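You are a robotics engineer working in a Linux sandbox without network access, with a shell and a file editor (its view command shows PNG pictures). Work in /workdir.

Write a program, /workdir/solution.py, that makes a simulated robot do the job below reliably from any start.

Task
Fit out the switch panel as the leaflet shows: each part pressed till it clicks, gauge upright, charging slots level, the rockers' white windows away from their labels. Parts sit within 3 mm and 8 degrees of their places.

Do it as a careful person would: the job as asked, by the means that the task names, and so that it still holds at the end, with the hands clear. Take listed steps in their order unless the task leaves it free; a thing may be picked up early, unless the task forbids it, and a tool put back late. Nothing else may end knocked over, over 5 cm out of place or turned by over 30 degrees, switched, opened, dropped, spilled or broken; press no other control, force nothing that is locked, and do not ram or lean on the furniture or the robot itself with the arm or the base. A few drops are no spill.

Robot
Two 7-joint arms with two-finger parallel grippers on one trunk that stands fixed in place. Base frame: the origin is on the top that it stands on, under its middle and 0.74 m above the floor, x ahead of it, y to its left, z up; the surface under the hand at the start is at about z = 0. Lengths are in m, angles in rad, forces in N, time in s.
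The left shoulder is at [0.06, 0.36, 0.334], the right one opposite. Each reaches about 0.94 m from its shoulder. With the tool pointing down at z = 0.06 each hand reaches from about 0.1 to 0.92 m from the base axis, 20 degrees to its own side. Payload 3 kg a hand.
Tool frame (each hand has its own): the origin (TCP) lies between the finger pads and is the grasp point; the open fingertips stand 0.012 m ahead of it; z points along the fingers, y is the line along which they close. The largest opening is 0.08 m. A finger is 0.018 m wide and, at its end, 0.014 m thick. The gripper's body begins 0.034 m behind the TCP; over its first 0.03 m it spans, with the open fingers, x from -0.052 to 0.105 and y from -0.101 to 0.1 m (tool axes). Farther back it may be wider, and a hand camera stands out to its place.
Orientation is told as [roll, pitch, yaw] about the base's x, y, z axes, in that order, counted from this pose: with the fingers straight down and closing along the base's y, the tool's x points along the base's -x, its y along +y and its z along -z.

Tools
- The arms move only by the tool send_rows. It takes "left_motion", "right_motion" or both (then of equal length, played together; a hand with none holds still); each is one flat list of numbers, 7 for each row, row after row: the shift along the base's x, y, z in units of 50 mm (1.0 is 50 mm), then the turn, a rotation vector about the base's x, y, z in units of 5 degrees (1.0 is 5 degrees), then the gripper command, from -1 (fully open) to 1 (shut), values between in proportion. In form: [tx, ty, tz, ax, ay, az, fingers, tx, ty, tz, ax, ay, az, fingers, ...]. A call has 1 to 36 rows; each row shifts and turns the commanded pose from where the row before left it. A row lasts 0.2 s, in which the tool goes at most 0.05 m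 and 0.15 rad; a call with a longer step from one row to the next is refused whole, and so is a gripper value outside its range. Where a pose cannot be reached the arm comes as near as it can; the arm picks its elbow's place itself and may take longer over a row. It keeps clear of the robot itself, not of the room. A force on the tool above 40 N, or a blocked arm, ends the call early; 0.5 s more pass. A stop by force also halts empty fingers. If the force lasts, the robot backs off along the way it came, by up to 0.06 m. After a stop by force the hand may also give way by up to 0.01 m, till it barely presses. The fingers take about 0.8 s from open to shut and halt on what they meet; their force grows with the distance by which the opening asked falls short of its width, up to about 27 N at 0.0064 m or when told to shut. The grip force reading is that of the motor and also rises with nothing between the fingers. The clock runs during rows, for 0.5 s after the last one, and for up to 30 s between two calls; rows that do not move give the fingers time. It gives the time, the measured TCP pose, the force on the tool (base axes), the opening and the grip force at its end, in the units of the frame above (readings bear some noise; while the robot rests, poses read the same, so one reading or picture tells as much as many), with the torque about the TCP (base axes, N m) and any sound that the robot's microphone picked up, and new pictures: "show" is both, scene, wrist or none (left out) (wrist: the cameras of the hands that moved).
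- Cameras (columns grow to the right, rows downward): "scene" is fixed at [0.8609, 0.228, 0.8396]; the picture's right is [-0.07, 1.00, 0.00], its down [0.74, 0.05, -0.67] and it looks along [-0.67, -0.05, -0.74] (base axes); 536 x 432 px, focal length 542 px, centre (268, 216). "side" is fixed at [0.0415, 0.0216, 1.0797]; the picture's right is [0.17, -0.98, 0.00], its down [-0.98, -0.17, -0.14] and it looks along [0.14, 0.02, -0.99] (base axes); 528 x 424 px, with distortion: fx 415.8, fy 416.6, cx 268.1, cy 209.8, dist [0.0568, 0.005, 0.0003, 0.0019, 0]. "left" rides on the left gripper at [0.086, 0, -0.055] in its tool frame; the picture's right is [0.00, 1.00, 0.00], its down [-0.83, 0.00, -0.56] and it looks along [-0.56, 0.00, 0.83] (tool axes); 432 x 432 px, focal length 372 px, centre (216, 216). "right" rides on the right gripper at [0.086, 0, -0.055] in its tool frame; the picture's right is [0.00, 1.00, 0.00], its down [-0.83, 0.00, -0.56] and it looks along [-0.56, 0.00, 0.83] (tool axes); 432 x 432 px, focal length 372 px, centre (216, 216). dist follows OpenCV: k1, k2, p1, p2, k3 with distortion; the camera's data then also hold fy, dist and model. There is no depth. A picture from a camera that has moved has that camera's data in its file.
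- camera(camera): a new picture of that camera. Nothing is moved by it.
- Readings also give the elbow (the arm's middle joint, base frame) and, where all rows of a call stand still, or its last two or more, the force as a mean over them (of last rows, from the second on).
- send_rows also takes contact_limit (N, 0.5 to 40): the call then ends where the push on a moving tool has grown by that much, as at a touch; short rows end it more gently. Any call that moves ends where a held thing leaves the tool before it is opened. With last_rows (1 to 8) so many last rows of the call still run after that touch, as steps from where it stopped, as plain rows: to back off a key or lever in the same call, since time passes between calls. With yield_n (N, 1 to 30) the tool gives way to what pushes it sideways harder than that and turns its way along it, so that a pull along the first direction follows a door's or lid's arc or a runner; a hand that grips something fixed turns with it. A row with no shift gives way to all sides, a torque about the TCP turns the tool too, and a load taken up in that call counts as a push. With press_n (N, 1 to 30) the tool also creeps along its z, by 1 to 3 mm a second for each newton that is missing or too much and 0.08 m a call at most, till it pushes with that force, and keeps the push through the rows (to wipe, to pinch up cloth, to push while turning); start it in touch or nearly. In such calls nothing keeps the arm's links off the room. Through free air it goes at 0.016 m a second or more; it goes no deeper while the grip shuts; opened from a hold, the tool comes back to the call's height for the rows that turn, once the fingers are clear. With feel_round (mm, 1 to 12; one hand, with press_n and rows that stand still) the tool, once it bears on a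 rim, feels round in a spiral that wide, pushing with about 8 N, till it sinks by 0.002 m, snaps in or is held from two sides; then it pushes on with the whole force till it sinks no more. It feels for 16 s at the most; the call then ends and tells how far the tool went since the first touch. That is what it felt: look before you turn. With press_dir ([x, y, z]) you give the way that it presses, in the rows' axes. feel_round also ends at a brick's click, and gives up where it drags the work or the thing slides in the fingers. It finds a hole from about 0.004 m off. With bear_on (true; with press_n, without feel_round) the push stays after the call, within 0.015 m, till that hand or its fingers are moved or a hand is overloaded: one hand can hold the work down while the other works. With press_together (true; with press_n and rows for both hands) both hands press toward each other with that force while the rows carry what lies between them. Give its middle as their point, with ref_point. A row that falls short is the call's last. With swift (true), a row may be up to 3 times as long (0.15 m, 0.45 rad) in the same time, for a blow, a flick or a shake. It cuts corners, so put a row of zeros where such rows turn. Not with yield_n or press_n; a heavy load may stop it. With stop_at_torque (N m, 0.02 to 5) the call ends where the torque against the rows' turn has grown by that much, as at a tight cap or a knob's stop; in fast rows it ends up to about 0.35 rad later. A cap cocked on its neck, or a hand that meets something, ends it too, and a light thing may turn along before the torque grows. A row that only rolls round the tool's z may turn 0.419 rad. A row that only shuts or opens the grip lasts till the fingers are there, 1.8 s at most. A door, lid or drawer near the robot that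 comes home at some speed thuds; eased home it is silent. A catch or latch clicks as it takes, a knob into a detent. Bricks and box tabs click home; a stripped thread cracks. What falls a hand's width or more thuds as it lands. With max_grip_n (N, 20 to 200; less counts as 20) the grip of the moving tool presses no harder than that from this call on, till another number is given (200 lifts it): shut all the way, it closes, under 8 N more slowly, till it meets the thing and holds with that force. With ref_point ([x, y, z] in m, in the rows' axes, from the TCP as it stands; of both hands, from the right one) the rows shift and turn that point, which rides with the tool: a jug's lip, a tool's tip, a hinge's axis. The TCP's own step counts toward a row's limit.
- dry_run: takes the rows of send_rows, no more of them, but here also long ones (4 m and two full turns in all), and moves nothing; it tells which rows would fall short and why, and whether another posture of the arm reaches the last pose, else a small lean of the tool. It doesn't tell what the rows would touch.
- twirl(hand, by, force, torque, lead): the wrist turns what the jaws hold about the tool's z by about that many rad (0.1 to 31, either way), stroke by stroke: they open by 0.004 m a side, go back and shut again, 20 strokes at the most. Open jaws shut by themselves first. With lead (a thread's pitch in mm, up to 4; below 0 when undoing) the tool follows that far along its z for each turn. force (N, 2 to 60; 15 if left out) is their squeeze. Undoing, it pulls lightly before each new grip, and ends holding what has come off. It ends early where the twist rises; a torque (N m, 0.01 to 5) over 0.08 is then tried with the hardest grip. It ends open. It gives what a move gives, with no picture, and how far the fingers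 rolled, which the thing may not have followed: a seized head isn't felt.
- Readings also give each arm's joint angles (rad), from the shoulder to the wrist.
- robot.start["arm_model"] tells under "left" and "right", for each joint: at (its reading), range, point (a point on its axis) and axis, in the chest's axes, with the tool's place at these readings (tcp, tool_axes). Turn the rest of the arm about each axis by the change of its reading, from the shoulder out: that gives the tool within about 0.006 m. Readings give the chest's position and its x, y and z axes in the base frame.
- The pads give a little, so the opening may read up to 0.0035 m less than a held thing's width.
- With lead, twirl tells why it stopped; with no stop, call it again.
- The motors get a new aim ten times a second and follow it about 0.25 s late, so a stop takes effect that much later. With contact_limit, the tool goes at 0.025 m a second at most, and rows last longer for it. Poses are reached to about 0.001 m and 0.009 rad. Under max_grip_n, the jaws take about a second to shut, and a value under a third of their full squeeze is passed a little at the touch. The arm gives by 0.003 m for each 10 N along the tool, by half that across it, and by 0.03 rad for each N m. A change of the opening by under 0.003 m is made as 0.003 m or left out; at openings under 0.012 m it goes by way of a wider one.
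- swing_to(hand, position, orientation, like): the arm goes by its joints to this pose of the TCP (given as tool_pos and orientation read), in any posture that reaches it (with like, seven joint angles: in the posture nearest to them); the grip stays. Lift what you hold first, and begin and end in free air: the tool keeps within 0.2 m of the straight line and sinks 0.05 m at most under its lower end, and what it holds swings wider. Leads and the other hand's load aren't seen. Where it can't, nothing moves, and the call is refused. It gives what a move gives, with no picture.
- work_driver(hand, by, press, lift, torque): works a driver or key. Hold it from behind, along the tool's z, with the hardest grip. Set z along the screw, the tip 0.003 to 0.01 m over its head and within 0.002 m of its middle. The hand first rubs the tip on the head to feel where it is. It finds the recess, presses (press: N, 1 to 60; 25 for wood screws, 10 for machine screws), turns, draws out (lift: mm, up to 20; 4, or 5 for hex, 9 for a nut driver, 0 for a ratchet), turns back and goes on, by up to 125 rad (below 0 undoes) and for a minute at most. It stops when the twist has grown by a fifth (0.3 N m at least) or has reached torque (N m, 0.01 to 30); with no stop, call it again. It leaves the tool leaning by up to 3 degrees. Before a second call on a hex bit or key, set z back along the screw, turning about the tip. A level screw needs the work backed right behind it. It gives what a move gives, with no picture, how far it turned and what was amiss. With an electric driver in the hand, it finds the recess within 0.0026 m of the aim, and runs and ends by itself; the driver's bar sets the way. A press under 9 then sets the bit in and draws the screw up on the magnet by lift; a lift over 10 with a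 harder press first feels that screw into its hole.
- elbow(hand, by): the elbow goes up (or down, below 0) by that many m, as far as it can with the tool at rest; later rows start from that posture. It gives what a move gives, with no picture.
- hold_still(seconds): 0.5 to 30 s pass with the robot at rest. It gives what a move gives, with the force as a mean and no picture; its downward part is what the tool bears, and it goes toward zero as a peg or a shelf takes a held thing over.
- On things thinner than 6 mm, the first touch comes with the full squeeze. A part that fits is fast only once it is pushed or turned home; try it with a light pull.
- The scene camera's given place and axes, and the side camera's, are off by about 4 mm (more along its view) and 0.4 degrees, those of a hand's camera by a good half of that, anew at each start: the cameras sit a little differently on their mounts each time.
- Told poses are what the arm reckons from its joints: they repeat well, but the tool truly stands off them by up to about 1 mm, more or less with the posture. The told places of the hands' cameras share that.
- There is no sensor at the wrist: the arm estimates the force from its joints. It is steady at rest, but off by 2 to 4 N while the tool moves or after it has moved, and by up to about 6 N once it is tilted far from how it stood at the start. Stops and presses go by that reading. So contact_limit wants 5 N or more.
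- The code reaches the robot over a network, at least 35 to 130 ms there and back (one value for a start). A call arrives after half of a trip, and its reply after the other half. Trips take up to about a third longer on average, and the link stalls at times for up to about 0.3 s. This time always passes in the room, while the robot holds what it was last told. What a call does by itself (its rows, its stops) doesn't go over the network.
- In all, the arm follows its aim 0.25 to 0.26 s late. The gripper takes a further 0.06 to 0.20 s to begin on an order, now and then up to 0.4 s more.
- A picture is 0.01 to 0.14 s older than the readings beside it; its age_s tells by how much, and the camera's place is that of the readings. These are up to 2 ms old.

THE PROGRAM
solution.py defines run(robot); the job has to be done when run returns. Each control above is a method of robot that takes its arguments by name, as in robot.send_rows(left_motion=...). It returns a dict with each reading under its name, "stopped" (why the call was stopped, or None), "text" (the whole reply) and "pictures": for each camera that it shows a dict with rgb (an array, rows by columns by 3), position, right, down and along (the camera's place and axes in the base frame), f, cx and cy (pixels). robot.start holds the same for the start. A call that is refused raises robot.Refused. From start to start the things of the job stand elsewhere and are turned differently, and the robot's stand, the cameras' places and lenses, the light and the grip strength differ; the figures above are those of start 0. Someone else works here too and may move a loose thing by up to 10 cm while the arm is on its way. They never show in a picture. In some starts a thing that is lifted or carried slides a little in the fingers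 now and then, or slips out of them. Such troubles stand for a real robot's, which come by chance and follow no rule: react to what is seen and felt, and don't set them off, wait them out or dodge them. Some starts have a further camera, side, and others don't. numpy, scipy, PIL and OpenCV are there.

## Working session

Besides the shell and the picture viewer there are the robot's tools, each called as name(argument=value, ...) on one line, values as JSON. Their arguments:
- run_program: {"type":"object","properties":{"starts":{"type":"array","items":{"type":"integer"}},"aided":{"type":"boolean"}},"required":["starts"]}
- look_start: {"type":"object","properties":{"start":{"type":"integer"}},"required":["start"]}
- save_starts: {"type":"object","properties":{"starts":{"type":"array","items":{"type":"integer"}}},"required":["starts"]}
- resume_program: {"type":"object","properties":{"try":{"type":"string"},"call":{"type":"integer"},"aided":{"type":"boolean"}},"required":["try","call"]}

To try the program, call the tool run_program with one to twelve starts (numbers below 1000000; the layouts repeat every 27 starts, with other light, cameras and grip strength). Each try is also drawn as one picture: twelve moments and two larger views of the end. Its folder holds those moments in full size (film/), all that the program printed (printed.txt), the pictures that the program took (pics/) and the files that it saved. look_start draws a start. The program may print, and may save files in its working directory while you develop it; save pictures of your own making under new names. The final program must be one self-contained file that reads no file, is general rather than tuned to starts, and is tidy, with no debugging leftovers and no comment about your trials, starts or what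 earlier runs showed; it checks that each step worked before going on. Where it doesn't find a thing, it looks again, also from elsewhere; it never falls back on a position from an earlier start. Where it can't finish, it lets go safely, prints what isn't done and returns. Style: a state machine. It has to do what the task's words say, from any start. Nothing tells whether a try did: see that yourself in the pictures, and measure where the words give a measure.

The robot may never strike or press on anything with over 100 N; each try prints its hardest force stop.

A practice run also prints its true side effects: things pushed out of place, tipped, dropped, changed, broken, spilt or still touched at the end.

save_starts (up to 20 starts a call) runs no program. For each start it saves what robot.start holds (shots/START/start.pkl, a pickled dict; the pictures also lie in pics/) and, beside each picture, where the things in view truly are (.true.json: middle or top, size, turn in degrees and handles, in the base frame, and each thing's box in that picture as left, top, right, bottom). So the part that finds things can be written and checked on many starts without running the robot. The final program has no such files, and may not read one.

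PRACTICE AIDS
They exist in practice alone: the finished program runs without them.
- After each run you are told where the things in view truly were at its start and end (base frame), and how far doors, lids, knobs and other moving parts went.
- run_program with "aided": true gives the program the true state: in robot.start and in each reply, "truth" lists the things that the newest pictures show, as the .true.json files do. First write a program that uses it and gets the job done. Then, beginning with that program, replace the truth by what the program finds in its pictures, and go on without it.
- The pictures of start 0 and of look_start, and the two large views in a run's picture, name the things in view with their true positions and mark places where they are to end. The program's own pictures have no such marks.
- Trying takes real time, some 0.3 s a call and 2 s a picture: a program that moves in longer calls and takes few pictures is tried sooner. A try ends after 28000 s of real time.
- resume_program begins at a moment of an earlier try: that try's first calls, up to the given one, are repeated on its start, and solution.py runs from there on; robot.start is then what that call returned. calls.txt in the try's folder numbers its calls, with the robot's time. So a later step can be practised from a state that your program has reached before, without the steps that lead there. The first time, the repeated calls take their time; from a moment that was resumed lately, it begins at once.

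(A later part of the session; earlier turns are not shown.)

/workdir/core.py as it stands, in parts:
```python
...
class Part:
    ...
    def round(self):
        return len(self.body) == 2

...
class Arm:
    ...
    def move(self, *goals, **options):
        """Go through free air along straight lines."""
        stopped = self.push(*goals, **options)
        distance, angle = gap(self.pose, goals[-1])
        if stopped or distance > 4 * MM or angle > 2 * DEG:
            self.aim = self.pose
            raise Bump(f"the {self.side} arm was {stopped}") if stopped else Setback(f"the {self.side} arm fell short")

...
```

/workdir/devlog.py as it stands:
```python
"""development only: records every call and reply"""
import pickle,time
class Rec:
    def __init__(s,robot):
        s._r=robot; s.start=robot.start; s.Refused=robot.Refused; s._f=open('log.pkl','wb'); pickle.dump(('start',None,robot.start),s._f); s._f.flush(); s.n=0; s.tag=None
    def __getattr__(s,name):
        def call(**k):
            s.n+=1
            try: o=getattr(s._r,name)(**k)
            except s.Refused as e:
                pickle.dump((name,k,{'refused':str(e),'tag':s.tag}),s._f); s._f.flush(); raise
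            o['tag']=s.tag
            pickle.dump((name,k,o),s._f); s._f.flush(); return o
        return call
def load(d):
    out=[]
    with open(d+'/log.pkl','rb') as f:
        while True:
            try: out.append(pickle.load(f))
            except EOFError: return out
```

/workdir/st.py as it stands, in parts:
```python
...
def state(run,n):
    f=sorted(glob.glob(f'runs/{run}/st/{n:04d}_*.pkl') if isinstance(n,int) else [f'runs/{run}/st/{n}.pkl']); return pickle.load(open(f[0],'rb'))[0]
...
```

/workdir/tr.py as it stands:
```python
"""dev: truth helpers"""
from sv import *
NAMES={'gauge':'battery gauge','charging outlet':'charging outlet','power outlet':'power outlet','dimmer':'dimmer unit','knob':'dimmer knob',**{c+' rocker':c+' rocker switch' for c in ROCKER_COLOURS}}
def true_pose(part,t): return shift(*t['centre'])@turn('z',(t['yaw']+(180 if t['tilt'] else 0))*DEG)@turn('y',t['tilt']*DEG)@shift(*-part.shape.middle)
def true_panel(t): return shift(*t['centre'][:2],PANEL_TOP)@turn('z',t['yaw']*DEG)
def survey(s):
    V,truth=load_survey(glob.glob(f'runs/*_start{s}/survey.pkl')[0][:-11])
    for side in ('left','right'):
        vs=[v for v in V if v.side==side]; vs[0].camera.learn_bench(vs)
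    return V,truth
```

View /workdir/v/a.png

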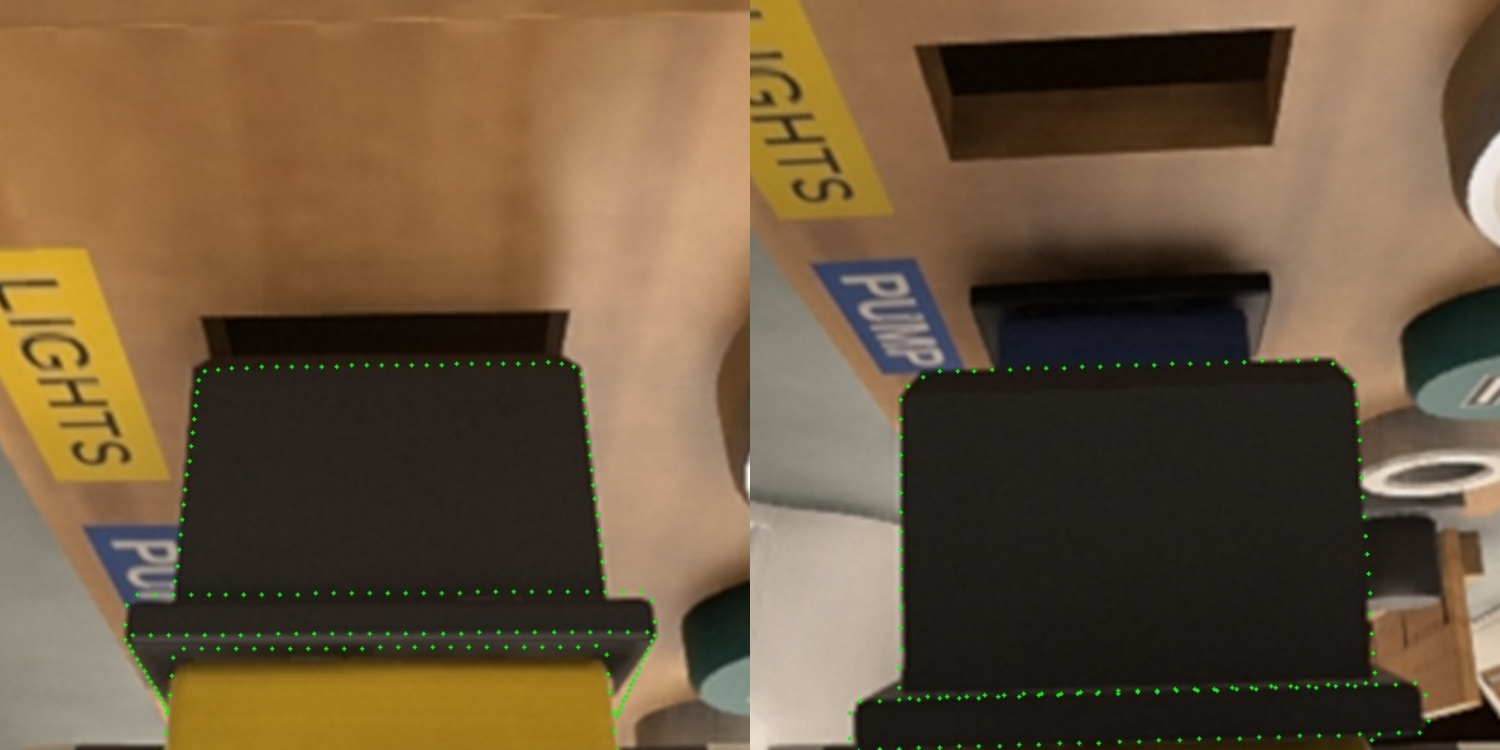

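```bash
cd /workdir; python - <<'E'
import cv2,numpy as np
a=cv2.imread('runs/027_start40/fit/0594_sight_yel.jpg'); b=cv2.imread('runs/027_start40/fit/0778_sight_yel.jpg')
cv2.imwrite('v/a.png',np.hstack([cv2.resize(x[300:800,180:680],None,fx=1.5,fy=1.5) for x in (a,b)]))
E
cat src/b2_parts.py; cat src/d_view.py
```

```text
# ==================================================================================== the hand

CAMERA_MOUNT = shift(0.086, 0, -0.055) @ turn("y", -34.25 * DEG) @ turn("z", 90 * DEG)
TIP = 12 * MM  # how far the fingertips stand ahead of the tool's origin
WIDEST = 80 * MM


class Fingertips:
    """The clean edges of the fully opened black fingertips, in the tool frame. They tell how the camera sits."""
    LINES = MM * np.array([[(9, 41.75, 9), (9, 48.1, 9.05)], [(-9, 41.25, -5.7), (-9, 48.1, -5.9)], [(9, 49.25, 7.4), (9, 49.45, -4.9)],
                           [(7, 47.6, -6.9), (-7, 47.5, -6.9)], [(-9, 40.4, -5.9), (-9, 40.15, 0)]])

    def outline(self, eye):
        starts, ends = np.vstack([self.LINES, self.LINES * [1, -1, 1]]).transpose(1, 0, 2)
        return np.linspace(starts, ends, 8).reshape(-1, 3), np.tile(unit(ends - starts), (8, 1))


def hand_boxes(opening):
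    """Low and high corners of the hand's boxes in the tool frame; the last four are the fingers."""
    half = opening / 2 / MM
    boxes = [[(-32, -102, -126), (32, 102, -34)], [(-52, -25, -75), (-30, 25, -34)],
             [(65, -22, -85), (108, 22, -34)], [(30, -22, -126), (80, 22, -60)]]
    for wide, thick, back, front in [(10.5, 27, -34, -8), (9, 15, -8, 12)]:
        boxes += [[(-wide, half, back), (wide, half + thick, front)], [(-wide, -half - thick, back), (wide, -half, front)]]
    return MM * np.array(boxes)


@functools.lru_cache(None)
def hand_points(opening_mm):
    """Points on the hand's body and on its fingers, in the tool frame."""
    clouds = []
    for (low, high), spacing in zip(hand_boxes(opening_mm * MM), [10 * MM] * 4 + [5 * MM] * 4):
        grid = np.stack(np.meshgrid(*[np.linspace(a, b, 2 + int((b - a) / spacing)) for a, b in zip(low, high)]), -1).reshape(-1, 3)
        clouds.append(grid[((grid == low) | (grid == high)).any(1)])
    return np.vstack(clouds[:4]), np.vstack(clouds[4:])


@functools.lru_cache(None)
def hand_solids(opening_mm):
    return [Solid(None, [(z, *(high - low)[:2] / 2) for z in (low[2], high[2])], (low + high)[:2] / 2)
            for low, high in hand_boxes(opening_mm * MM) / MM]


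def hand_gap(points, opening):
    """The least distance of points, given in the tool frame, from the hand."""
    low, high = hand_boxes(opening).transpose(1, 0, 2)[:, :, None]
    return np.linalg.norm(np.maximum(np.maximum(low - points, points - high), 0), axis=2).min()


# ======================================================================== the panel and its parts

HUES = {"red": 0, "blue": 121, "teal": 178, "green": -144, "yellow": -78, "wood": -53}  # in degrees, of the tints
PAINTS = ["black", "grey", "white", *HUES]
PANEL_TOP = 51 * MM
ROCKER_COLOURS = ["red", "green", "blue", "yellow"]
ROCKER_COLUMNS = [-84, -28, 28, 84]
ROCKER_ROW, LABEL_ROW, ROUND_ROW = -28, -63, 36

# The panel's frame: origin in the middle of its top, x along it, y from the labels to the round holes.
PANEL = Shape(
    Solid("wood", [(-51, 130, 75), (0, 130, 75)]),
    Solid("black", [(0.05, 24.1)], (-86, ROUND_ROW)), Solid("black", [(0.05, 14.1)], (-15, ROUND_ROW)),
    Solid("black", [(0.05, 12.6)], (40, ROUND_ROW)), Solid("black", [(0.05, 12.1, 12.1)], (96, ROUND_ROW)),
    *[Solid("black", [(0.05, 10.6, 18.6)], (x, ROCKER_ROW)) for x in ROCKER_COLUMNS],
    *[Solid(None, [(0.05, 21.75, 7.2)], (x, LABEL_ROW)) for x in ROCKER_COLUMNS], spacing=2.5 * MM)


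@dataclass(eq=False)
class Grasp:
    tool: np.ndarray  # the tool's pose in the part's frame
    width: float
    kind: str  # "head": fit for seating the part, "body": for handing it over, "rough": only for shifting it on the bench
    cost: float


@dataclass(eq=False)
class Part:
    """A part's frame has z along its axis and its origin on the face that comes to rest on the seat."""
    name: str
    paint: str  # the paint by which it is spotted
    shape: Shape
    head: tuple  # where it is held for seating, in mm: the fingertips' height, then radius or half x and half y
    body: tuple  # where else it is held: the lower end's height, then the same
    seat: np.ndarray = None  # its place in the panel's frame
    turns: tuple = (0,)  # the turns in degrees about its axis by which it may be seated
    depth: float = None  # how far it travels into its seat
    marks: tuple = None  # what tells its turn: 1 for light or -1 for dark marks, the face's height and strokes, in mm
    pose: np.ndarray = None  # where it rests; None while it is held or lost
    last_place: np.ndarray = None  # where it was when it got lost
    marks_read: bool = False
    seated: bool = False

    @property
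    def round(self):
        return len(self.body) == 2

    def rests(self):
        """The poses in which it can lie on the bench, but for place and heading."""
        tilts = np.arange(0, 360, 0.5) * DEG
        rests = []
        for roll in (0,) if self.body[1] == self.body[-1] else (0, 90 * DEG):
            poses = turn("y", tilts) @ turn("z", roll) @ shift(*-self.shape.cloud.mean(0))
            heights = -carry(poses, self.shape.corners)[..., 2].min(1)
            steady = np.flatnonzero(heights == ndimage.minimum_filter1d(heights, 61, mode="wrap"))
            for index in steady[tilts[steady] <= np.pi]:
                if roll == 0 or 0 < tilts[index] < np.pi:
                    rests.append(shift(z=heights[index]) @ poses[index])
        return rests

    def grasps(self):
        """The proper ways to hold it: by the head from above, and across the body."""
        grasps = []
        for roll in range(0, 360, 10 if self.round else 90):
            about = turn("z", roll * DEG)
            head_width, body_width = (2 * MM * (zone[1] if roll % 180 else zone[-1]) for zone in (self.head, self.body))
            for pitch in np.array([0, -9, 9, -18, 18, -27, 27]) * DEG:
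                height = self.head[0] * MM + TIP * np.cos(pitch) + 9 * MM * abs(np.sin(pitch))
                grasps.append(Grasp(about @ shift(z=height) @ turn("y", pitch) @ DOWN, head_width, "head", 5 * abs(pitch) + 20 * head_width))
            for pitch, flip in itertools.product(np.array([82, 70, 94, 106, 118, 130, 160, 180]) * DEG, (0, np.pi)):
                tool = about @ shift(z=(self.body[0] + 7.5) * MM) @ turn("y", pitch) @ shift(z=(8 if self.round else 10) * MM)
                grasps.append(Grasp(tool @ DOWN @ turn("z", flip), body_width, "body", 1.5 * abs(pitch - 85 * DEG)))
        return [grasp for grasp in grasps if hand_gap(carry(inverse(grasp.tool), self.shape.cloud), grasp.width + 3 * MM) > 0.3 * MM]

    def rough_grasp(self, tool):
        """The grasp that the fingers get if they shut at about this pose, or None if they would glance off."""
        x, y, z = carry(inverse(tool), self.shape.cloud).T
        sure, possible = ((abs(x) < 8.5 * MM + more) & (z < TIP - 1.5 * MM + more) for more in (-2 * MM, 2 * MM))
        if sure.sum() > 20 and z.min() > -28 * MM:
            low, high = y[possible].min(), y[possible].max()
            slope = max(y[sure].min() - low, high - y[sure].max()) / (4 * MM)
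            if slope < 0.55 and high - low < WIDEST - 10 * MM:
                return Grasp(tool @ shift(y=(low + high) / 2), high - low, "rough", 5 * slope + 3 * ramp(TIP - z[sure].min(), 9 * MM, 4 * MM))


def stem(paint, length, *half):
    """The piece of a part that goes through the panel."""
    return Solid(paint, [(-length, *np.subtract(half, 2)), (2 - length, *half), (0, *half)])


def leaflet_parts():
    """The parts in the leaflet's order. The rockers get their seats when the labels have been read."""
    any_turn = tuple(range(0, 360, 15))
    ticks = [21 * np.array([np.cos(angle), np.sin(angle)] * 2) for angle in np.linspace(-45, 225, 21) * DEG]
    needle, figures = (2, 2, -14, -14), [(-2, 9, -2, 14), (2, 9, 2, 14), (7.5, -9, 7.5, -5), (12, -9, 12, -5), (-8, -13, 8, -13)]
    parts = [
        Part("gauge", "white", Shape(stem("black", 28, 24), Solid("grey", [(0, 28), (9, 28), (11, 26.3)]), Solid("white", [(11.05, 24.4)])),
             (3, 28), (-28, 24), shift(-86 * MM, ROUND_ROW * MM), depth=28 * MM, marks=(-1, 11, [needle, *ticks, *figures])),
        Part("charging outlet", "teal", Shape(stem("black", 30, 14), Solid("teal", [(0, 18), (9.4, 18), (11.3, 16.5)])),
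             (3, 18), (-30, 14), shift(-15 * MM, ROUND_ROW * MM), (0, 180), 30 * MM, (1, 11.3, [(-6, y, 6, y) for y in (-4.7, 4.7)])),
        Part("power outlet", "white", Shape(stem("grey", 30.3, 12.6), Solid("white", [(0, 16.6), (10.1, 16.6), (11.2, 15.5)]), Solid(None, [(11.25, 10.5)])),
             (3, 16.6), (-30.3, 12.6), shift(40 * MM, ROUND_ROW * MM), any_turn, 30.3 * MM),
        Part("dimmer", "black", Shape(stem("black", 22.4, 12.1, 12.1), Solid("grey", [(0, 17, 17), (8.7, 17, 17)]), Solid("grey", [(8.7, 2.9), (21.5, 2.9)])),
             (2.7, 17, 17), (-22.4, 12.1, 12.1), shift(96 * MM, ROUND_ROW * MM), (0, 90, 180, 270), 22.4 * MM),
        Part("knob", "black", Shape(Solid("black", [(0, 12.9), (17.9, 12.9), (20, 11.3)])),
             (7, 12.9), (-8, 12.9), shift(96 * MM, ROUND_ROW * MM, 9.5 * MM), any_turn, 12 * MM)]
    for colour in ROCKER_COLOURS:
        shape = Shape(stem("black", 26.7, 10.55, 18.7), Solid("black", [(0, 12.9, 22), (3.6, 12.9, 22)]),
                      Solid(colour, [(3.6, 9.7, 18.3), (13.2, 9.7, 18.3), (14.2, 8.7, 17.3)]))
        parts.append(Part(colour + " rocker", colour, shape, (6, 9.7, 18.3), (-26.7, 10.55, 18.7), depth=26.7 * MM,
                          marks=(1, 14.2, [(-5, y, 5, y) for y in (9, 11, 13)])))
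    return parts


# ==================================================================================== pictures

def sample(image, uv, border=cv2.BORDER_REPLICATE):
    """The image's values at pixel places of any shape (..., 2)."""
    flat = uv.reshape(-1, 2).astype(np.float32)
    grid = np.resize(flat, (-(-len(flat) // 1024), 1024, 2))
    values = cv2.remap(image, grid, None, cv2.INTER_LINEAR, borderMode=border)
    return values.reshape(grid.size // 2, -1)[:len(flat)].reshape(uv.shape[:-1] + image.shape[2:])


def ramp(values, zero, one):
    return np.clip((values - zero) / (one - zero), 0, 1)


def tints(rgb):
    """Log red over green, log blue over green and log brightness."""
    logs = np.log(cv2.GaussianBlur(np.float32(rgb), (0, 0), 1.0) + 2)
    return np.dstack([logs[..., 0] - logs[..., 1], logs[..., 2] - logs[..., 1], logs.mean(2)])


class Camera:
    """What is learned about one hand's camera: how it truly sits and how it renders the bench."""

    def __init__(self):
        self.mount = np.eye(4)
        self.bench_tint = None

    def learn_bench(self, views):
        """The bench has the commonest tint in pictures taken from high up."""
        values = np.vstack([tints(view.rgb)[::3, ::3].reshape(-1, 3) for view in views])
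        counts, *bins = np.histogram2d(values[:, 0], values[:, 1], 200, [[-0.5, 0.5]] * 2)
        peak = np.unravel_index(ndimage.gaussian_filter(counts, 1.5).argmax(), counts.shape)
        near = np.hypot(values[:, 0] - bins[0][peak[0]], values[:, 1] - bins[1][peak[1]]) < 0.025
        self.bench_tint = np.median(values[near], 0)


class View:
    """A picture from a hand's camera, and the robot's body as it stood then."""

    def __init__(self, picture, camera, opening, robot_balls=np.zeros((0, 4))):
        self.camera, self.opening, self.robot_balls = camera, opening, robot_balls
        self.focal = np.array([picture["f"], picture.get("fy", picture["f"])])
        self.centre = np.array([picture["cx"], picture["cy"]]) - 0.5
        self.rgb = np.ascontiguousarray(picture["rgb"])
        if picture.get("dist") is not None:
            K = np.array([[self.focal[0], 0, self.centre[0]], [0, self.focal[1], self.centre[1]], [0, 0, 1]])
            self.rgb = cv2.undistort(self.rgb, K, np.array(picture["dist"], float))
        axes = np.column_stack([picture["right"], picture["down"], picture["along"]])
        self.told = pose(picture["position"], Rotation.from_matrix(axes).as_matrix())
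        self.tool = self.told @ inverse(CAMERA_MOUNT)
        self.size = np.array(self.rgb.shape[1::-1])
        self.smooth = cv2.GaussianBlur(np.float32(self.rgb), (0, 0), 0.7)

    @property
    def pose(self):
        return self.told @ self.camera.mount

    def pixels(self, points):
        """Pixel places of points given in the camera's frame."""
        return points[..., :2] / np.maximum(points[..., 2:], 1e-3) * self.focal + self.centre

    def project(self, points):
        return self.pixels(carry(inverse(self.pose), points))

    def shows(self, uv, border=4):
        return ((uv > border) & (uv < self.size - 1 - border)).all(-1)

    def silhouette(self, clouds):
        """A mask of the convex outlines of clouds given in the base frame."""
        mask = np.zeros(self.size[::-1], np.uint8)
        for cloud in clouds:
            cv2.fillConvexPoly(mask, cv2.convexHull(self.project(cloud).clip(-3000, 3000).round().astype(np.int32)), 1)
        return mask

    def unblocked(self):
        """1 where the robot does not hide the bench."""
        fingers = [carry(self.tool, np.array(list(itertools.product(*zip(low - MM, high + MM))))) for low, high in hand_boxes(self.opening)[4:]]
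        blocked = self.silhouette(fingers) > 0
        rays = unit(np.dstack([(np.indices(self.size).T - self.centre) / self.focal, np.ones(self.size[::-1])]))[::2, ::2]
        centres = carry(inverse(self.pose), self.robot_balls[:, :3])
        distances = np.linalg.norm(centres, axis=1)
        cosines = np.sqrt(np.maximum(1 - (self.robot_balls[:, 3] / distances) ** 2, 0))
        behind = (np.float32(rays) @ np.float32(unit(centres).T) > cosines).any(2)
        return 1 - (blocked | (cv2.resize(behind.astype(np.uint8), self.size.tolist()) > 0)).astype(np.float32)

    def blocks(self, points):
        """Which points, given in the camera's frame, the robot may hide."""
        return sample(self.unblocked, self.pixels(points)) < 0.9

    def screen(self, things=()):
        """A test for which points, given in the camera's frame, lie behind the fingers or behind things (solids, pose)."""
        things = [(hand_solids(round(self.opening / MM))[4:], self.tool), *things]
        placed = [(solid, inverse(T) @ self.pose) for solids, T in things for solid in solids]
        return lambda points: np.any([solid.hides(carry(C, points), C[:3, 3]) for solid, C in placed], 0)

    def tints(self):
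        """Each pixel's tint relative to the bench in this picture's light."""
        values = tints(self.rgb) - self.camera.bench_tint
        bench = (np.hypot(values[..., 0], values[..., 1]) < 0.025) & (abs(values[..., 2]) < 0.7)
        values[..., 2] -= np.median(np.r_[values[bench, 2], np.zeros(3000)])
        return values

    def paints(self):
        """For each of the PAINTS, how well each pixel agrees with it, from 0 to 100."""
        red, blue, light = np.moveaxis(self.tints(), 2, 0)
        strength, hue = np.hypot(red - 0.04, blue), np.arctan2(blue, red - 0.04)
        coloured = ramp(strength, 0.08, 0.2)
        other = 1 - ramp(np.hypot(red, blue), 0.04, 0.02) * ramp(light, -0.9, -0.6) * ramp(light, 0.35, 0.2)
        shares = [other * ramp(light, -0.3, -0.7), other * (1 - coloured) * ramp(light, -1.1, -0.7), other * (1 - coloured) * ramp(light, -0.2, 0.2)]
        shares += [coloured * ramp(abs(wrap(hue - angle * DEG)), 22 * DEG, 10 * DEG) for angle in HUES.values()]
        return (100 * np.array(shares)).astype(np.uint8)

    def paint(self, name):
        return self.paints[PAINTS.index(name)] / np.float32(100)

    def grain(self):
        """The direction of the edges near each pixel, as a complex number of twice their angle."""
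        slope = (cv2.Sobel(self.smooth, -1, 1, 0) + 1j * cv2.Sobel(self.smooth, -1, 0, 1)) / 8
        return ndimage.gaussian_filter(-(slope ** 2).sum(2) / ((abs(slope) ** 2).sum(2) + 80), 1.2)

    def bare_bench(self):
        """255 where the picture surely shows nothing but the bench."""
        red, blue, light = np.moveaxis(self.tints(), 2, 0)
        light = cv2.morphologyEx(light, cv2.MORPH_CLOSE, np.ones((5, 5)))
        even = np.hypot(cv2.Sobel(light, -1, 1, 0), cv2.Sobel(light, -1, 0, 1)) < 0.3
        bench = (np.hypot(red, blue) < 0.03) & (light > -0.9) & (light < 0.36) & (self.smooth.max(2) < 248)
        bench = cv2.morphologyEx(bench.astype(np.uint8), cv2.MORPH_CLOSE, np.ones((3, 3))) * even * self.unblocked.astype(np.uint8)
        _, labels, stats, _ = cv2.connectedComponentsWithStats(cv2.erode(bench, np.ones((3, 3)), borderValue=0), connectivity=4)
        return np.uint8(255) * ((stats[:, cv2.CC_STAT_AREA] > 400)[labels] & (labels > 0))

    def on_map(self, image, height):
        """An image of this view laid out on the map's cells at a height."""
        K = np.array([[self.focal[0], 0, self.centre[0]], [0, self.focal[1], self.centre[1]], [0, 0, 1]])
        cell_to_point = np.array([[0, CELL, MAP_CORNER[0] + CELL / 2], [CELL, 0, MAP_CORNER[1] + CELL / 2], [0, 0, height], [0, 0, 1]])
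        H = K @ inverse(self.pose)[:3] @ cell_to_point
        laid = cv2.warpPerspective(image, H, MAP_SHAPE[::-1], flags=cv2.INTER_LINEAR | cv2.WARP_INVERSE_MAP)
        laid[H[2, 0] * np.arange(MAP_SHAPE[1]) + H[2, 1] * np.arange(MAP_SHAPE[0])[:, None] + H[2, 2] < 0] = 0
        return laid

    def edge_points(self, shape, C, hidden):
        """A shape's visible edge points, their pixels and their normals; C is its pose in the camera."""
        points, directions = shape.outline(inverse(C)[:3, 3])
        uv = self.pixels(carry(C, points))
        along = self.pixels(carry(C, points + MM * directions)) - uv
        normals = unit(along)[:, ::-1] * [1, -1]
        lengths = np.linalg.norm(along, axis=1)
        keep = self.shows(uv) & (lengths > 0.3 * np.median(lengths))
        keep &= ~hidden(carry(C, points))
        return points[keep], uv[keep], normals[keep]

    def nearest_edges(self, uv, normals, reach):
        """How far along its normal the picture's edge lies from each pixel place, and how strong it is."""
        steps = np.arange(-reach - 1, reach + 1.01, 0.5)
        across = normals[:, ::-1] * [1, -1]
        places = uv[:, None, None] + steps[:, None, None] * normals[:, None, None] + np.array([-1, 0, 1])[:, None] * across[:, None, None]
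        profile = sample(self.smooth, places).mean(2)
        slope = np.linalg.norm(profile[:, 2:] - profile[:, :-2], axis=2)
        before, middle, after = slope[:, :-2], slope[:, 1:-1], slope[:, 2:]
        peaks = np.where((middle >= before) & (middle > after), middle, 0)
        best = (np.sqrt(peaks) * np.exp(-0.5 * (steps[2:-2] / reach) ** 2)).argmax(1)
        before, middle, after, strength = (values[np.arange(len(uv)), best] for values in (before, middle, after, peaks))
        between_steps = np.clip(0.5 * (before - after) / np.minimum(before - 2 * middle + after, -1e-6), -0.5, 0.5)
        return steps[2:-2][best] + 0.5 * between_steps, strength


@dataclass
class Sighting:
    """A shape in a view. `place` turns the unknowns of a fit into the shape's pose in the camera's frame."""
    view: View
    shape: Shape
    place: object
    hidden: object = lambda points: np.zeros(len(points), bool)


def refine(sightings, sigmas, reaches=(4, 3, 2, 2, 1.5), start=None):
    """Fit the unknowns (expected: 0, give or take sigmas) so that the shapes' edges lie on the pictures' edges.

    Gives the unknowns and, for each sighting, the share of its edge points that found their edge.
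    """
    sigmas = np.asarray(sigmas, float)
    x = np.zeros(len(sigmas)) if start is None else np.array(start, float)
    shares = np.zeros(len(sightings))
    for reach in reaches:
        rows, misses, weights, owners = [], [], [], []
        for index, s in enumerate(sightings):
            C = s.place(x)
            points, uv, normals = s.view.edge_points(s.shape, C, s.hidden)
            if len(points) < 8:
                continue
            miss, strength = s.view.nearest_edges(uv, normals, reach)
            moved = np.array([s.place(x + 1e-5 * change) for change in np.eye(len(x))])
            rows.append(((s.view.pixels(carry(moved, points)) - uv) * normals).sum(2).T / 1e-5)
            misses.append(miss)
            weights.append(strength ** 2 / (strength ** 2 + 8.0 ** 2) * min(1, 120 / len(points)))
            owners.append(np.full(len(points), index))
            shares[index] = np.mean((abs(miss) < 1) & (strength > 3))
        if not rows:
            break
        J, miss, weight = np.vstack(rows), np.concatenate(misses), np.concatenate(weights)
        step = np.zeros(len(x))
        for _ in range(5):
            w = weight / (1 + ((miss - J @ step) / (0.3 * reach)) ** 2) ** 2 / 0.6 ** 2
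            step = np.linalg.solve(J.T @ (J * w[:, None]) + np.diag(sigmas ** -2), J.T @ (w * miss) - x / sigmas ** 2)
        x += step
    return x, shares
```

View /workdir/v/a.png

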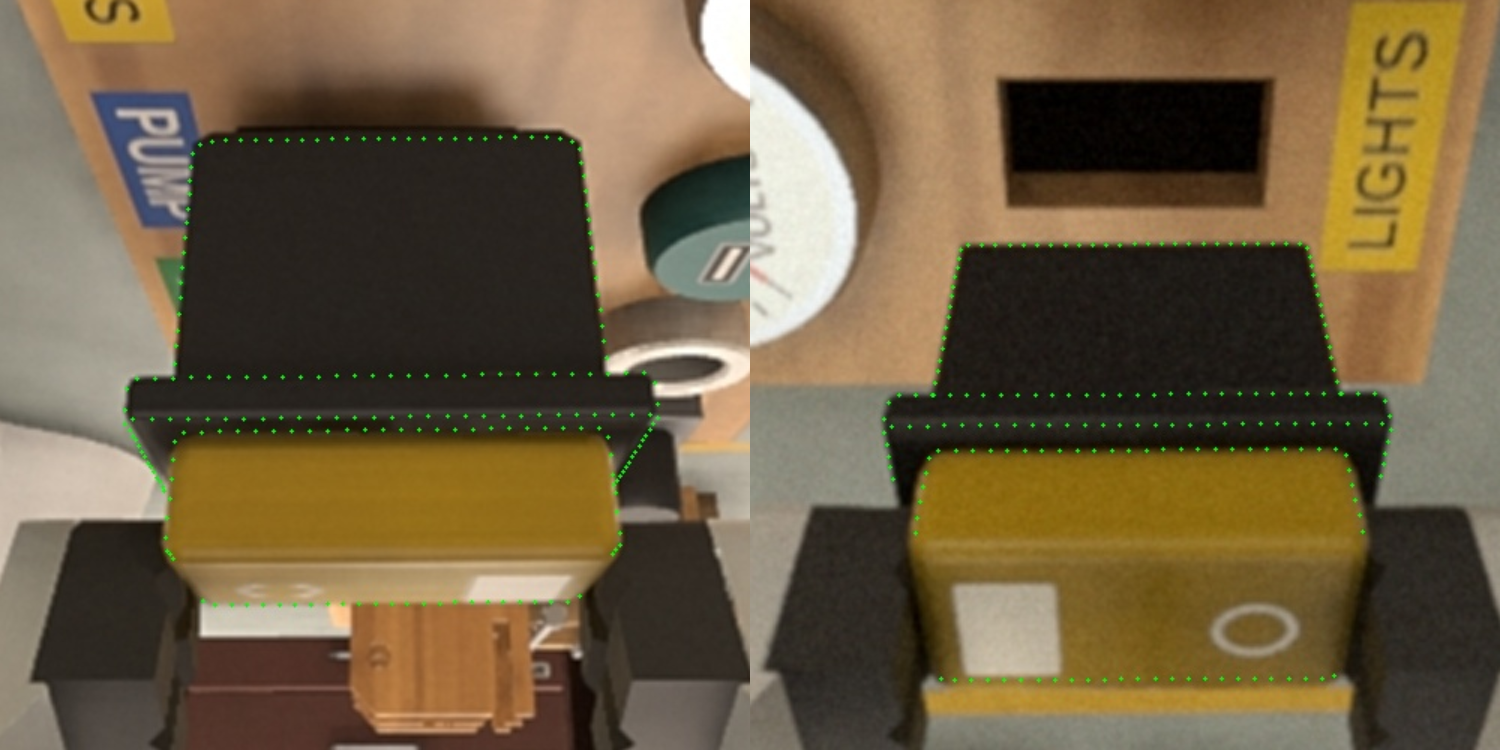

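```bash
cd /workdir; export OPENBLAS_NUM_THREADS=1; python - <<'E'
import devlog
L=devlog.load('runs/027_start40')
for n,k,o in L[::-1]:
    if o.get('truth'):
        for t in o['truth']: print({k:v for k,v in t.items() if k not in('box','boxes')})
        break
E
cat src/b_shapes.py; sed -n 1,60p src/g_find.py; cat st.py
```

```text
{'name': 'switch panel', 'centre': [0.269, -0.017, 0.026], 'size': [0.26, 0.15, 0.051], 'yaw': -91.0, 'tilt': 0, 'foot_top_z': [0.0, 0.051]}
{'name': 'battery gauge', 'centre': [0.306, 0.068, 0.043], 'size': [0.056, 0.056, 0.039], 'yaw': -92.0, 'tilt': 0, 'foot_top_z': [0.023, 0.062]}
{'name': 'charging outlet', 'centre': [0.305, -0.003, 0.042], 'size': [0.036, 0.036, 0.041], 'yaw': -91.0, 'tilt': 0, 'foot_top_z': [0.021, 0.062]}
{'name': 'power outlet', 'centre': [0.304, -0.058, 0.042], 'size': [0.033, 0.033, 0.041], 'yaw': 91.0, 'tilt': 0, 'foot_top_z': [0.021, 0.062]}
{'name': 'dimmer unit', 'centre': [0.303, -0.114, 0.051], 'size': [0.034, 0.034, 0.044], 'yaw': 89.0, 'tilt': 0, 'foot_top_z': [0.029, 0.073]}
{'name': 'dimmer knob', 'centre': [0.303, -0.114, 0.07], 'size': [0.026, 0.026, 0.02], 'yaw': 148.0, 'tilt': 0, 'foot_top_z': [0.06, 0.08]}
{'name': 'yellow rocker switch', 'centre': [0.242, 0.067, 0.046], 'size': [0.026, 0.044, 0.041], 'yaw': -91.0, 'tilt': 0, 'foot_top_z': [0.025, 0.066]}
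{'name': 'blue rocker switch', 'centre': [0.241, 0.011, 0.046], 'size': [0.026, 0.044, 0.041], 'yaw': -91.0, 'tilt': 0, 'foot_top_z': [0.025, 0.066]}
{'name': 'green rocker switch', 'centre': [0.24, -0.045, 0.046], 'size': [0.026, 0.044, 0.041], 'yaw': -90.0, 'tilt': 0, 'foot_top_z': [0.025, 0.066]}
{'name': 'red rocker switch', 'centre': [0.24, -0.101, 0.046], 'size': [0.026, 0.044, 0.041], 'yaw': -90.0, 'tilt': 0, 'foot_top_z': [0.025, 0.066]}
# ====================================================================================== shapes

class Solid:
    """A convex piece through rings (z, half x, half y) or (z, radius), given in mm."""

    def __init__(self, paint, rings, at=(0, 0)):
        self.paint, self.round = paint, len(rings[0]) == 2
        if self.round:
            angles = np.linspace(0, 2 * np.pi, 40, endpoint=False)
            outline = np.column_stack([np.cos(angles), np.sin(angles)]) * 1.002
        else:
            outline = np.array([[1, -1], [1, 1], [-1, 1], [-1, -1]])
        self.rings = MM * np.array([np.column_stack([outline * ring[1:] + at, np.full(len(outline), ring[0])]) for ring in rings])
        self.flat = len(rings) == 1
        following = np.roll(self.rings, -1, 1)
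        self.walls = unit(np.cross(following[:-1] - self.rings[:-1], self.rings[1:] - self.rings[:-1]))
        self.normals = np.vstack([self.walls.reshape(-1, 3), [0, 0, -1], [0, 0, 1]])
        self.offsets = (self.normals * np.vstack([self.rings[:-1].reshape(-1, 3), self.rings[0, 0], self.rings[-1, 0]])).sum(1)

    def edges(self, spacing):
        """Rows of point, direction and the normals of the two faces that meet there."""
        count = self.rings.shape[1]
        up = np.tile([0.0, 0, 1], (1, count, 1))
        faces = np.concatenate([up, up] if self.flat else [-up, self.walls, up])
        lines = [(ring[i], ring[(i + 1) % count], faces[k, i], faces[k + 1, i]) for k, ring in enumerate(self.rings) for i in range(count)]
        lines += [(self.rings[k, i], self.rings[k + 1, i], wall[i - 1], wall[i]) for k, wall in enumerate(self.walls) for i in range(count)]
        return np.array([[*(a + share * (b - a)), *unit(b - a), *one, *other]
                         for a, b, one, other in lines for share in spread(np.linalg.norm(b - a), spacing)])

    def skin(self, spacing):
        """Rows of point and normal, evenly spread over the surface."""
        rows = []
        for lower, upper, wall in zip(self.rings, self.rings[1:], self.walls):
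            corners = np.linalg.norm(np.roll(lower, -1, 0) - lower, axis=1).cumsum()
            for rise in spread(np.linalg.norm(upper[0] - lower[0]), spacing):
                ring = lower + rise * (upper - lower)
                place = np.interp(spread(corners[-1], spacing) * corners[-1], np.r_[0, corners], np.arange(len(ring) + 1))
                index, share = place.astype(int), place[:, None] % 1
                rows.append(np.hstack([ring[index] * (1 - share) + np.roll(ring, -1, 0)[index] * share, wall[index]]))
        for ring, sign in [(self.rings[-1], 1)] + ([] if self.flat else [(self.rings[0], -1)]):
            low, size = ring.min(0), np.ptp(ring, axis=0)
            shares = np.array(list(itertools.product(spread(size[0], spacing), spread(size[1], spacing), [0])))
            points = (low + shares * size)[(np.hypot(*(shares[:, :2] - 0.5).T) < 0.5) | (not self.round)]
            rows.append(np.hstack([points, np.tile([0, 0, sign], (len(points), 1))]))
        return np.vstack(rows)

    def hides(self, points, eye):
        """Which of the points lie behind this piece, seen from the eye."""
        if self.flat:
            low, high = self.rings[0].min(0), self.rings[0].max(0)
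            inside = np.linalg.norm((points - (low + high) / 2)[:, :2] / (high - low)[:2], ord=2 if self.round else np.inf, axis=1) < 0.5
            return inside & (points[:, 2] < low[2] - 0.01 * MM) & (points[:, 2] > low[2] - 0.2 * MM)
        rate = (eye - points) @ self.normals.T
        with np.errstate(divide="ignore", invalid="ignore"):
            reach = (self.offsets - 0.1 * MM - points @ self.normals.T) / rate
        return np.maximum(np.where(rate < 0, reach, 0).max(1), 0) < np.minimum(np.where(rate >= 0, reach, 1).min(1), 1)


def spread(length, spacing):
    count = max(1, round(length / spacing))
    return (np.arange(count) + 0.5) / count


class Shape:
    """Convex pieces and flat markings, sampled for matching against pictures and for clearance."""

    def __init__(self, *solids, spacing=1.5 * MM):
        self.solids = solids
        edges, skins = [solid.edges(spacing) for solid in solids], [solid.skin(2 * spacing) for solid in solids]
        self.edges, self.skin = np.vstack(edges), np.vstack(skins)
        self.skin_paints = np.repeat([PAINTS.index(solid.paint) if solid.paint else -1 for solid in solids], [len(skin) for skin in skins])
        self.patch = (2 * spacing) ** 2
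        bend = (self.edges[:, 6:9] * self.edges[:, 9:12]).sum(1)
        self.sharp = (bend < 0.2) | np.repeat([solid.flat for solid in solids], [len(edge) for edge in edges])
        self.corners = np.vstack([solid.rings.reshape(-1, 3) for solid in solids])
        self.cloud = np.vstack([self.corners] + [skin[:, :3] for skin, solid in zip(skins, solids) if not solid.flat])
        self.middle = (self.corners.min(0) + self.corners.max(0)) / 2
        self.radius = np.linalg.norm(self.corners - self.middle, axis=1).max()
        self.aspects = {}

    def hides(self, points, eye):
        return np.any([solid.hides(points, eye) for solid in self.solids], 0)

    def outline(self, eye):
        """Points and directions of the edges that show from the eye."""
        towards = eye - self.edges[:, :3]
        one, other = (self.edges[:, 6:9] * towards).sum(1) > 0, (self.edges[:, 9:12] * towards).sum(1) > 0
        edges = self.edges[(one != other) | (one & self.sharp)]
        edges = edges[~self.hides(edges[:, :3], eye)]
        return edges[:, :3], edges[:, 3:6]

    def face(self, eye):
        """Surface points that show from the eye, their paints and their areas as seen."""
        slant = (self.skin[:, 3:] * unit(eye - self.skin[:, :3])).sum(1)
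        shown = np.flatnonzero(slant > 0.1)
        shown = shown[~self.hides(self.skin[shown, :3], eye)]
        return self.skin[shown, :3], self.skin_paints[shown], slant[shown] * self.patch

    def aspect(self, eye):
        """Roughly the face and the outline for a distant eye, remembered by direction."""
        direction = tuple(np.round(5 * unit(eye - self.middle)))
        if direction not in self.aspects:
            eye = self.middle + 0.4 * unit(np.array(direction))
            self.aspects[direction] = [[values[::2] for values in part] for part in (self.face(eye), self.outline(eye))]
        return self.aspects[direction]


# ================================================================================ finding things

def mean_on_map(views, image_of, height):
    """The mean over the views of an image's values at the map's cells."""
    total = sum(view.on_map(image_of(view) * view.unblocked, height) for view in views)
    return total / np.maximum(sum(view.on_map(view.unblocked, height) for view in views), 1)


def carve(views):
    """Upper bounds for the heights on the bench: a line of sight to bare bench passes through free air."""
    roof = np.full(MAP_SHAPE, UNSEEN, np.float32)
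    for height in np.r_[np.arange(0.26, 0.12, -0.014), np.arange(0.12, 0.005, -0.006)]:
        roof[np.max([view.on_map(view.bare_bench, height) for view in views], 0) > 127] = height
    tape = widen(mean_on_map(views, lambda view: view.paint("yellow"), 0), 2) > 0.5
    roof[roof < np.where(tape, 28 * MM, 13 * MM)] = 0
    return roof


def slid(T, about, x):
    """T slid on the bench by x[0] and x[1] and turned by x[2] about the upright line through a point."""
    return shift(*about) @ shift(x[0], x[1]) @ turn("z", x[2]) @ shift(*-about) @ T


def spot_panel(views, headings):
    """A rough pose of the panel, by matching its pattern of wood and holes."""
    wood = mean_on_map(views, lambda view: view.paint("wood"), PANEL_TOP)
    dark = mean_on_map(views, lambda view: view.paint("black"), PANEL_TOP)
    points, paints, _ = PANEL.face(np.array([0, 0, 10.0]))
    holes, top = paints == PAINTS.index("black"), paints == PAINTS.index("wood")
    weights = holes / holes.sum() - top / top.sum(), top / top.sum()
    best = []
    for angle in headings:
        places = tuple(np.round(carry(turn("z", angle), points)[:, :2] / CELL).astype(int).T + 52)
        score = 0
        for image, weight in zip((dark, wood), weights):
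            kernel = np.zeros((105, 105), np.float32)
            np.add.at(kernel, places, weight)
            score = score + cv2.filter2D(image, -1, kernel, borderType=cv2.BORDER_CONSTANT)
        best.append((score.max(), angle, np.unravel_index(score.argmax(), MAP_SHAPE)))
    _, angle, cell = max(best)
    return shift(*cell_points(PANEL_TOP)[cell]) @ turn("z", angle)


def calibrate(panel, views, covers, cameras):
    """Fit the panel's pose, and how the given cameras sit on their hands, to views of the panel and the fingertips."""
    def eye(view, x):
        return view.told @ nudge(x[3 + 6 * cameras.index(view.camera):]) if view.camera in cameras else view.pose

    def hidden(view, points):
        return view.blocks(points) | view.screen([(part.shape.solids, panel @ part.seat) for part in covers])(points)

    panels = [Sighting(view, PANEL, lambda x, view=view: inverse(eye(view, x)) @ slid(panel, panel[:3, 3], x), functools.partial(hidden, view))
              for view in views if view.shows(view.project(carry(panel, PANEL.corners))).mean() > 0.4]
    fingers = [Sighting(view, Fingertips(), lambda x, view=view: inverse(eye(view, x)) @ view.tool) for view in views[::3] if view.camera in cameras]
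    sigmas = [5 * MM, 5 * MM, 0.05] + [2 * MM, 2 * MM, 3 * MM, 4e-3, 4e-3, 4e-3] * len(cameras)
    x, shares = refine(panels + fingers, sigmas, (12, 9, 7, 5, 4, 3, 2, 2, 1.5))
    for index, camera in enumerate(cameras):
        camera.mount = nudge(x[3 + 6 * index:])
    return slid(panel, panel[:3, 3], x), np.median(shares[:len(panels)]) if panels else 0

from tr import *
import sys,time,devlog,glob
np.set_printoptions(linewidth=200,suppress=True,precision=3)
def state(run,n):
    f=sorted(glob.glob(f'runs/{run}/st/{n:04d}_*.pkl') if isinstance(n,int) else [f'runs/{run}/st/{n}.pkl']); return pickle.load(open(f[0],'rb'))[0]
def reliefpic(b,m,f='v/a.png',R=90):
    r=b.relief().heights; im=cv2.applyColorMap((np.minimum(cv2.dilate(r,np.ones((2,2))),0.15)/0.15*255).astype(np.uint8),cv2.COLORMAP_TURBO)
    i,j=cells(m); im=cv2.resize(im[max(i-R,0):i+R,j-R:j+R][::-1,::-1],None,fx=3,fy=3,interpolation=cv2.INTER_NEAREST); cv2.imwrite(f,im); return im
def views_in(run,a,b,job):
    L=devlog.load('runs/'+run); st={}; V=[]; arms={x.side:x for x in job.arms}; truth={}
    for i,(name,k,o) in enumerate(L[:b+1]):
        st.update(o)
        if name=='camera' and i>=a:
            job.link.readings.update(st); arm=arms[k['camera']]
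            V.append(View(o['pictures'][arm.side],arm.camera,arm.opening,np.vstack([arm.balls(hand=False),arm.other.balls()]))); V[-1].n=i
            for t in o.get('truth') or []: truth[t['name']]=t
    return V,truth
```

```bash
cd /workdir; export OPENBLAS_NUM_THREADS=1; cat > t72.py <<'E'
"""collect held-part views (sight/align) with holds for shape refinement"""
from st import *
import re
out=[]
for run in sys.argv[1:]:
    lines=open(f'runs/{run}/trace.txt').read().split('\n'); L=devlog.load('runs/'+run)
    T=[l.split() for l in lines if l[:1].isdigit()]
    for a,b in zip(T,T[1:]):
        if a[2]=='sight' and b[2]=='align':
            job=state(run,f'{int(b[0]):04d}_align'); arm=job.move.arm; n=int(a[0])+1
            name,k,o=L[n]; assert name=='camera'
            pic=o['pictures'][arm.side]
            out.append(dict(run=run,n=n,part=job.part.name,pic=pic,mount=arm.camera.mount,opening=arm.opening,hold=arm.hold,truth=o.get('truth'),pitch=np.degrees(np.arctan2(arm.hold[0,2],-arm.hold[2,2]))))
pickle.dump(out,open('/tmp/held.pkl','wb'))
import collections
for p in set(o['part'].split()[-1] if 'rocker' in o['part'] else o['part'] for o in out): print(p,sorted(int(round(o['pitch'])) for o in out if o['part'].endswith(p)))
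E
python t72.py 023_start27 023_start39 023_start40 023_start48 023_start53 022_start29 022_start37 022_start41 022_start45 019_start33 019_start34 019_start36 019_start38 2>&1 | tail -20; sed -n 60,140p src/g_find.py | grep -n "def fit" -A25
```

```text
Traceback (most recent call last):
  File "/workdir/t72.py", line 10, in <module>
    job=state(run,f'{int(b[0]):04d}_align'); arm=job.move.arm; n=int(a[0])+1
  File "/workdir/st.py", line 5, in state
    f=sorted(glob.glob(f'runs/{run}/st/{n:04d}_*.pkl') if isinstance(n,int) else [f'runs/{run}/st/{n}.pkl']); return pickle.load(open(f[0],'rb'))[0]
                                                                                                                                 ~~~~^^^^^^^^^^^
FileNotFoundError: [Errno 2] No such file or directory: 'runs/019_start33/st/0086_align.pkl'
```

```bash
cd /workdir; export OPENBLAS_NUM_THREADS=1; python t72.py 023_start27 023_start39 023_start40 023_start48 023_start53 022_start29 022_start37 022_start41 022_start45 023_start30 2>&1 | tail -20; grep -n "^def fit" -A25 core.py; df -h /workdir | tail -1; du -sh runs
```

```text
gauge [-18, 0, 0, 1, 1, 9, 9, 9, 18, 21]
charging outlet [-9, -9, 0, 0, 0, 0, 0, 0, 9, 18]
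knob [-9, -2, -1, -1, 0, 0, 0, 0, 10, 17]
power outlet [-11, -10, -10, -10, -9, -8, -6, -3, 0, 0, 0, 0]
dimmer [-19, -13, -11, -10, -9, -9, -2, 3, 5]
rocker [-28, -19, -19, -19, -19, -17, -16, -14, -11, -11, -11, -11, -11, -9, -9, -8, -7, -5, -5, -3, -2, -1, -1, -1, 0, 0, 0, 0, 1, 1, 1, 1, 3, 7, 9, 17, 18, 26, 27]
1244:def fit(shape, T, sights, frame, sigmas):
1245-    """Find a shape near the pose T in close sights (view, test for hidden points); gives its pose and how well it matches.
1246-
1247-    The sigmas tell how far it may be off, as three shifts and three turns in the given frame.
1248-    """
1249-    def moved(x):
1250-        return frame @ nudge(x * sigmas) @ inverse(frame) @ T
1251-
1252-    sigmas, views = np.array(sigmas), [view for view, _ in sights]
1253-    draws = np.vstack([np.zeros(6), 1.2 * np.random.default_rng(0).normal(size=(2000, 6))])
1254-    starts = []
1255-    for draw in draws[:70]:
1256-        offsets = (draws - draw)[:, :3] * sigmas[:3] @ frame[:3, :3].T
1257-        nearing = abs(offsets @ unit(carry(T, shape.middle) - views[0].pose[:3, 3]))
1258-        tried = np.argsort(nearing)[:600]  # a flat shift of the picture stands for these offsets
1259-        paints, edges = np.mean([likeness(shape, moved(draw), view, offsets[tried]) for view in views], 0)
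1260-        scores = (0.5 + paints) * edges - 0.004 * ((draws[tried, :3] ** 2).sum(1) + draw[3:] @ draw[3:])
1261-        starts.append((scores.max(), np.r_[draws[tried[scores.argmax()], :3], draw[3:]]))
1262-    starts.sort(key=lambda start: -start[0])
1263-    sightings = [Sighting(view, shape, lambda x, view=view: inverse(view.pose) @ moved(x), hidden) for view, hidden in sights]
1264-    fits = []
1265-    for start in [np.zeros(6)] + [x for _, x in starts[:7]]:
1266-        x, shares = refine(sightings, np.ones(6), (6, 4, 3, 2, 2, 2), start)
1267-        paints, edges = np.mean([likeness(shape, moved(x), view) for view in views], 0)[:, 0]
1268-        fits.append((shares.mean() + 0.5 * paints + 0.5 * edges - 0.004 * x @ x, moved(x), shares.mean()))
1269-    return max(fits, key=lambda found: found[0])[1:]
/dev/vda        252G   13G   69G  16% /
11G	runs
```

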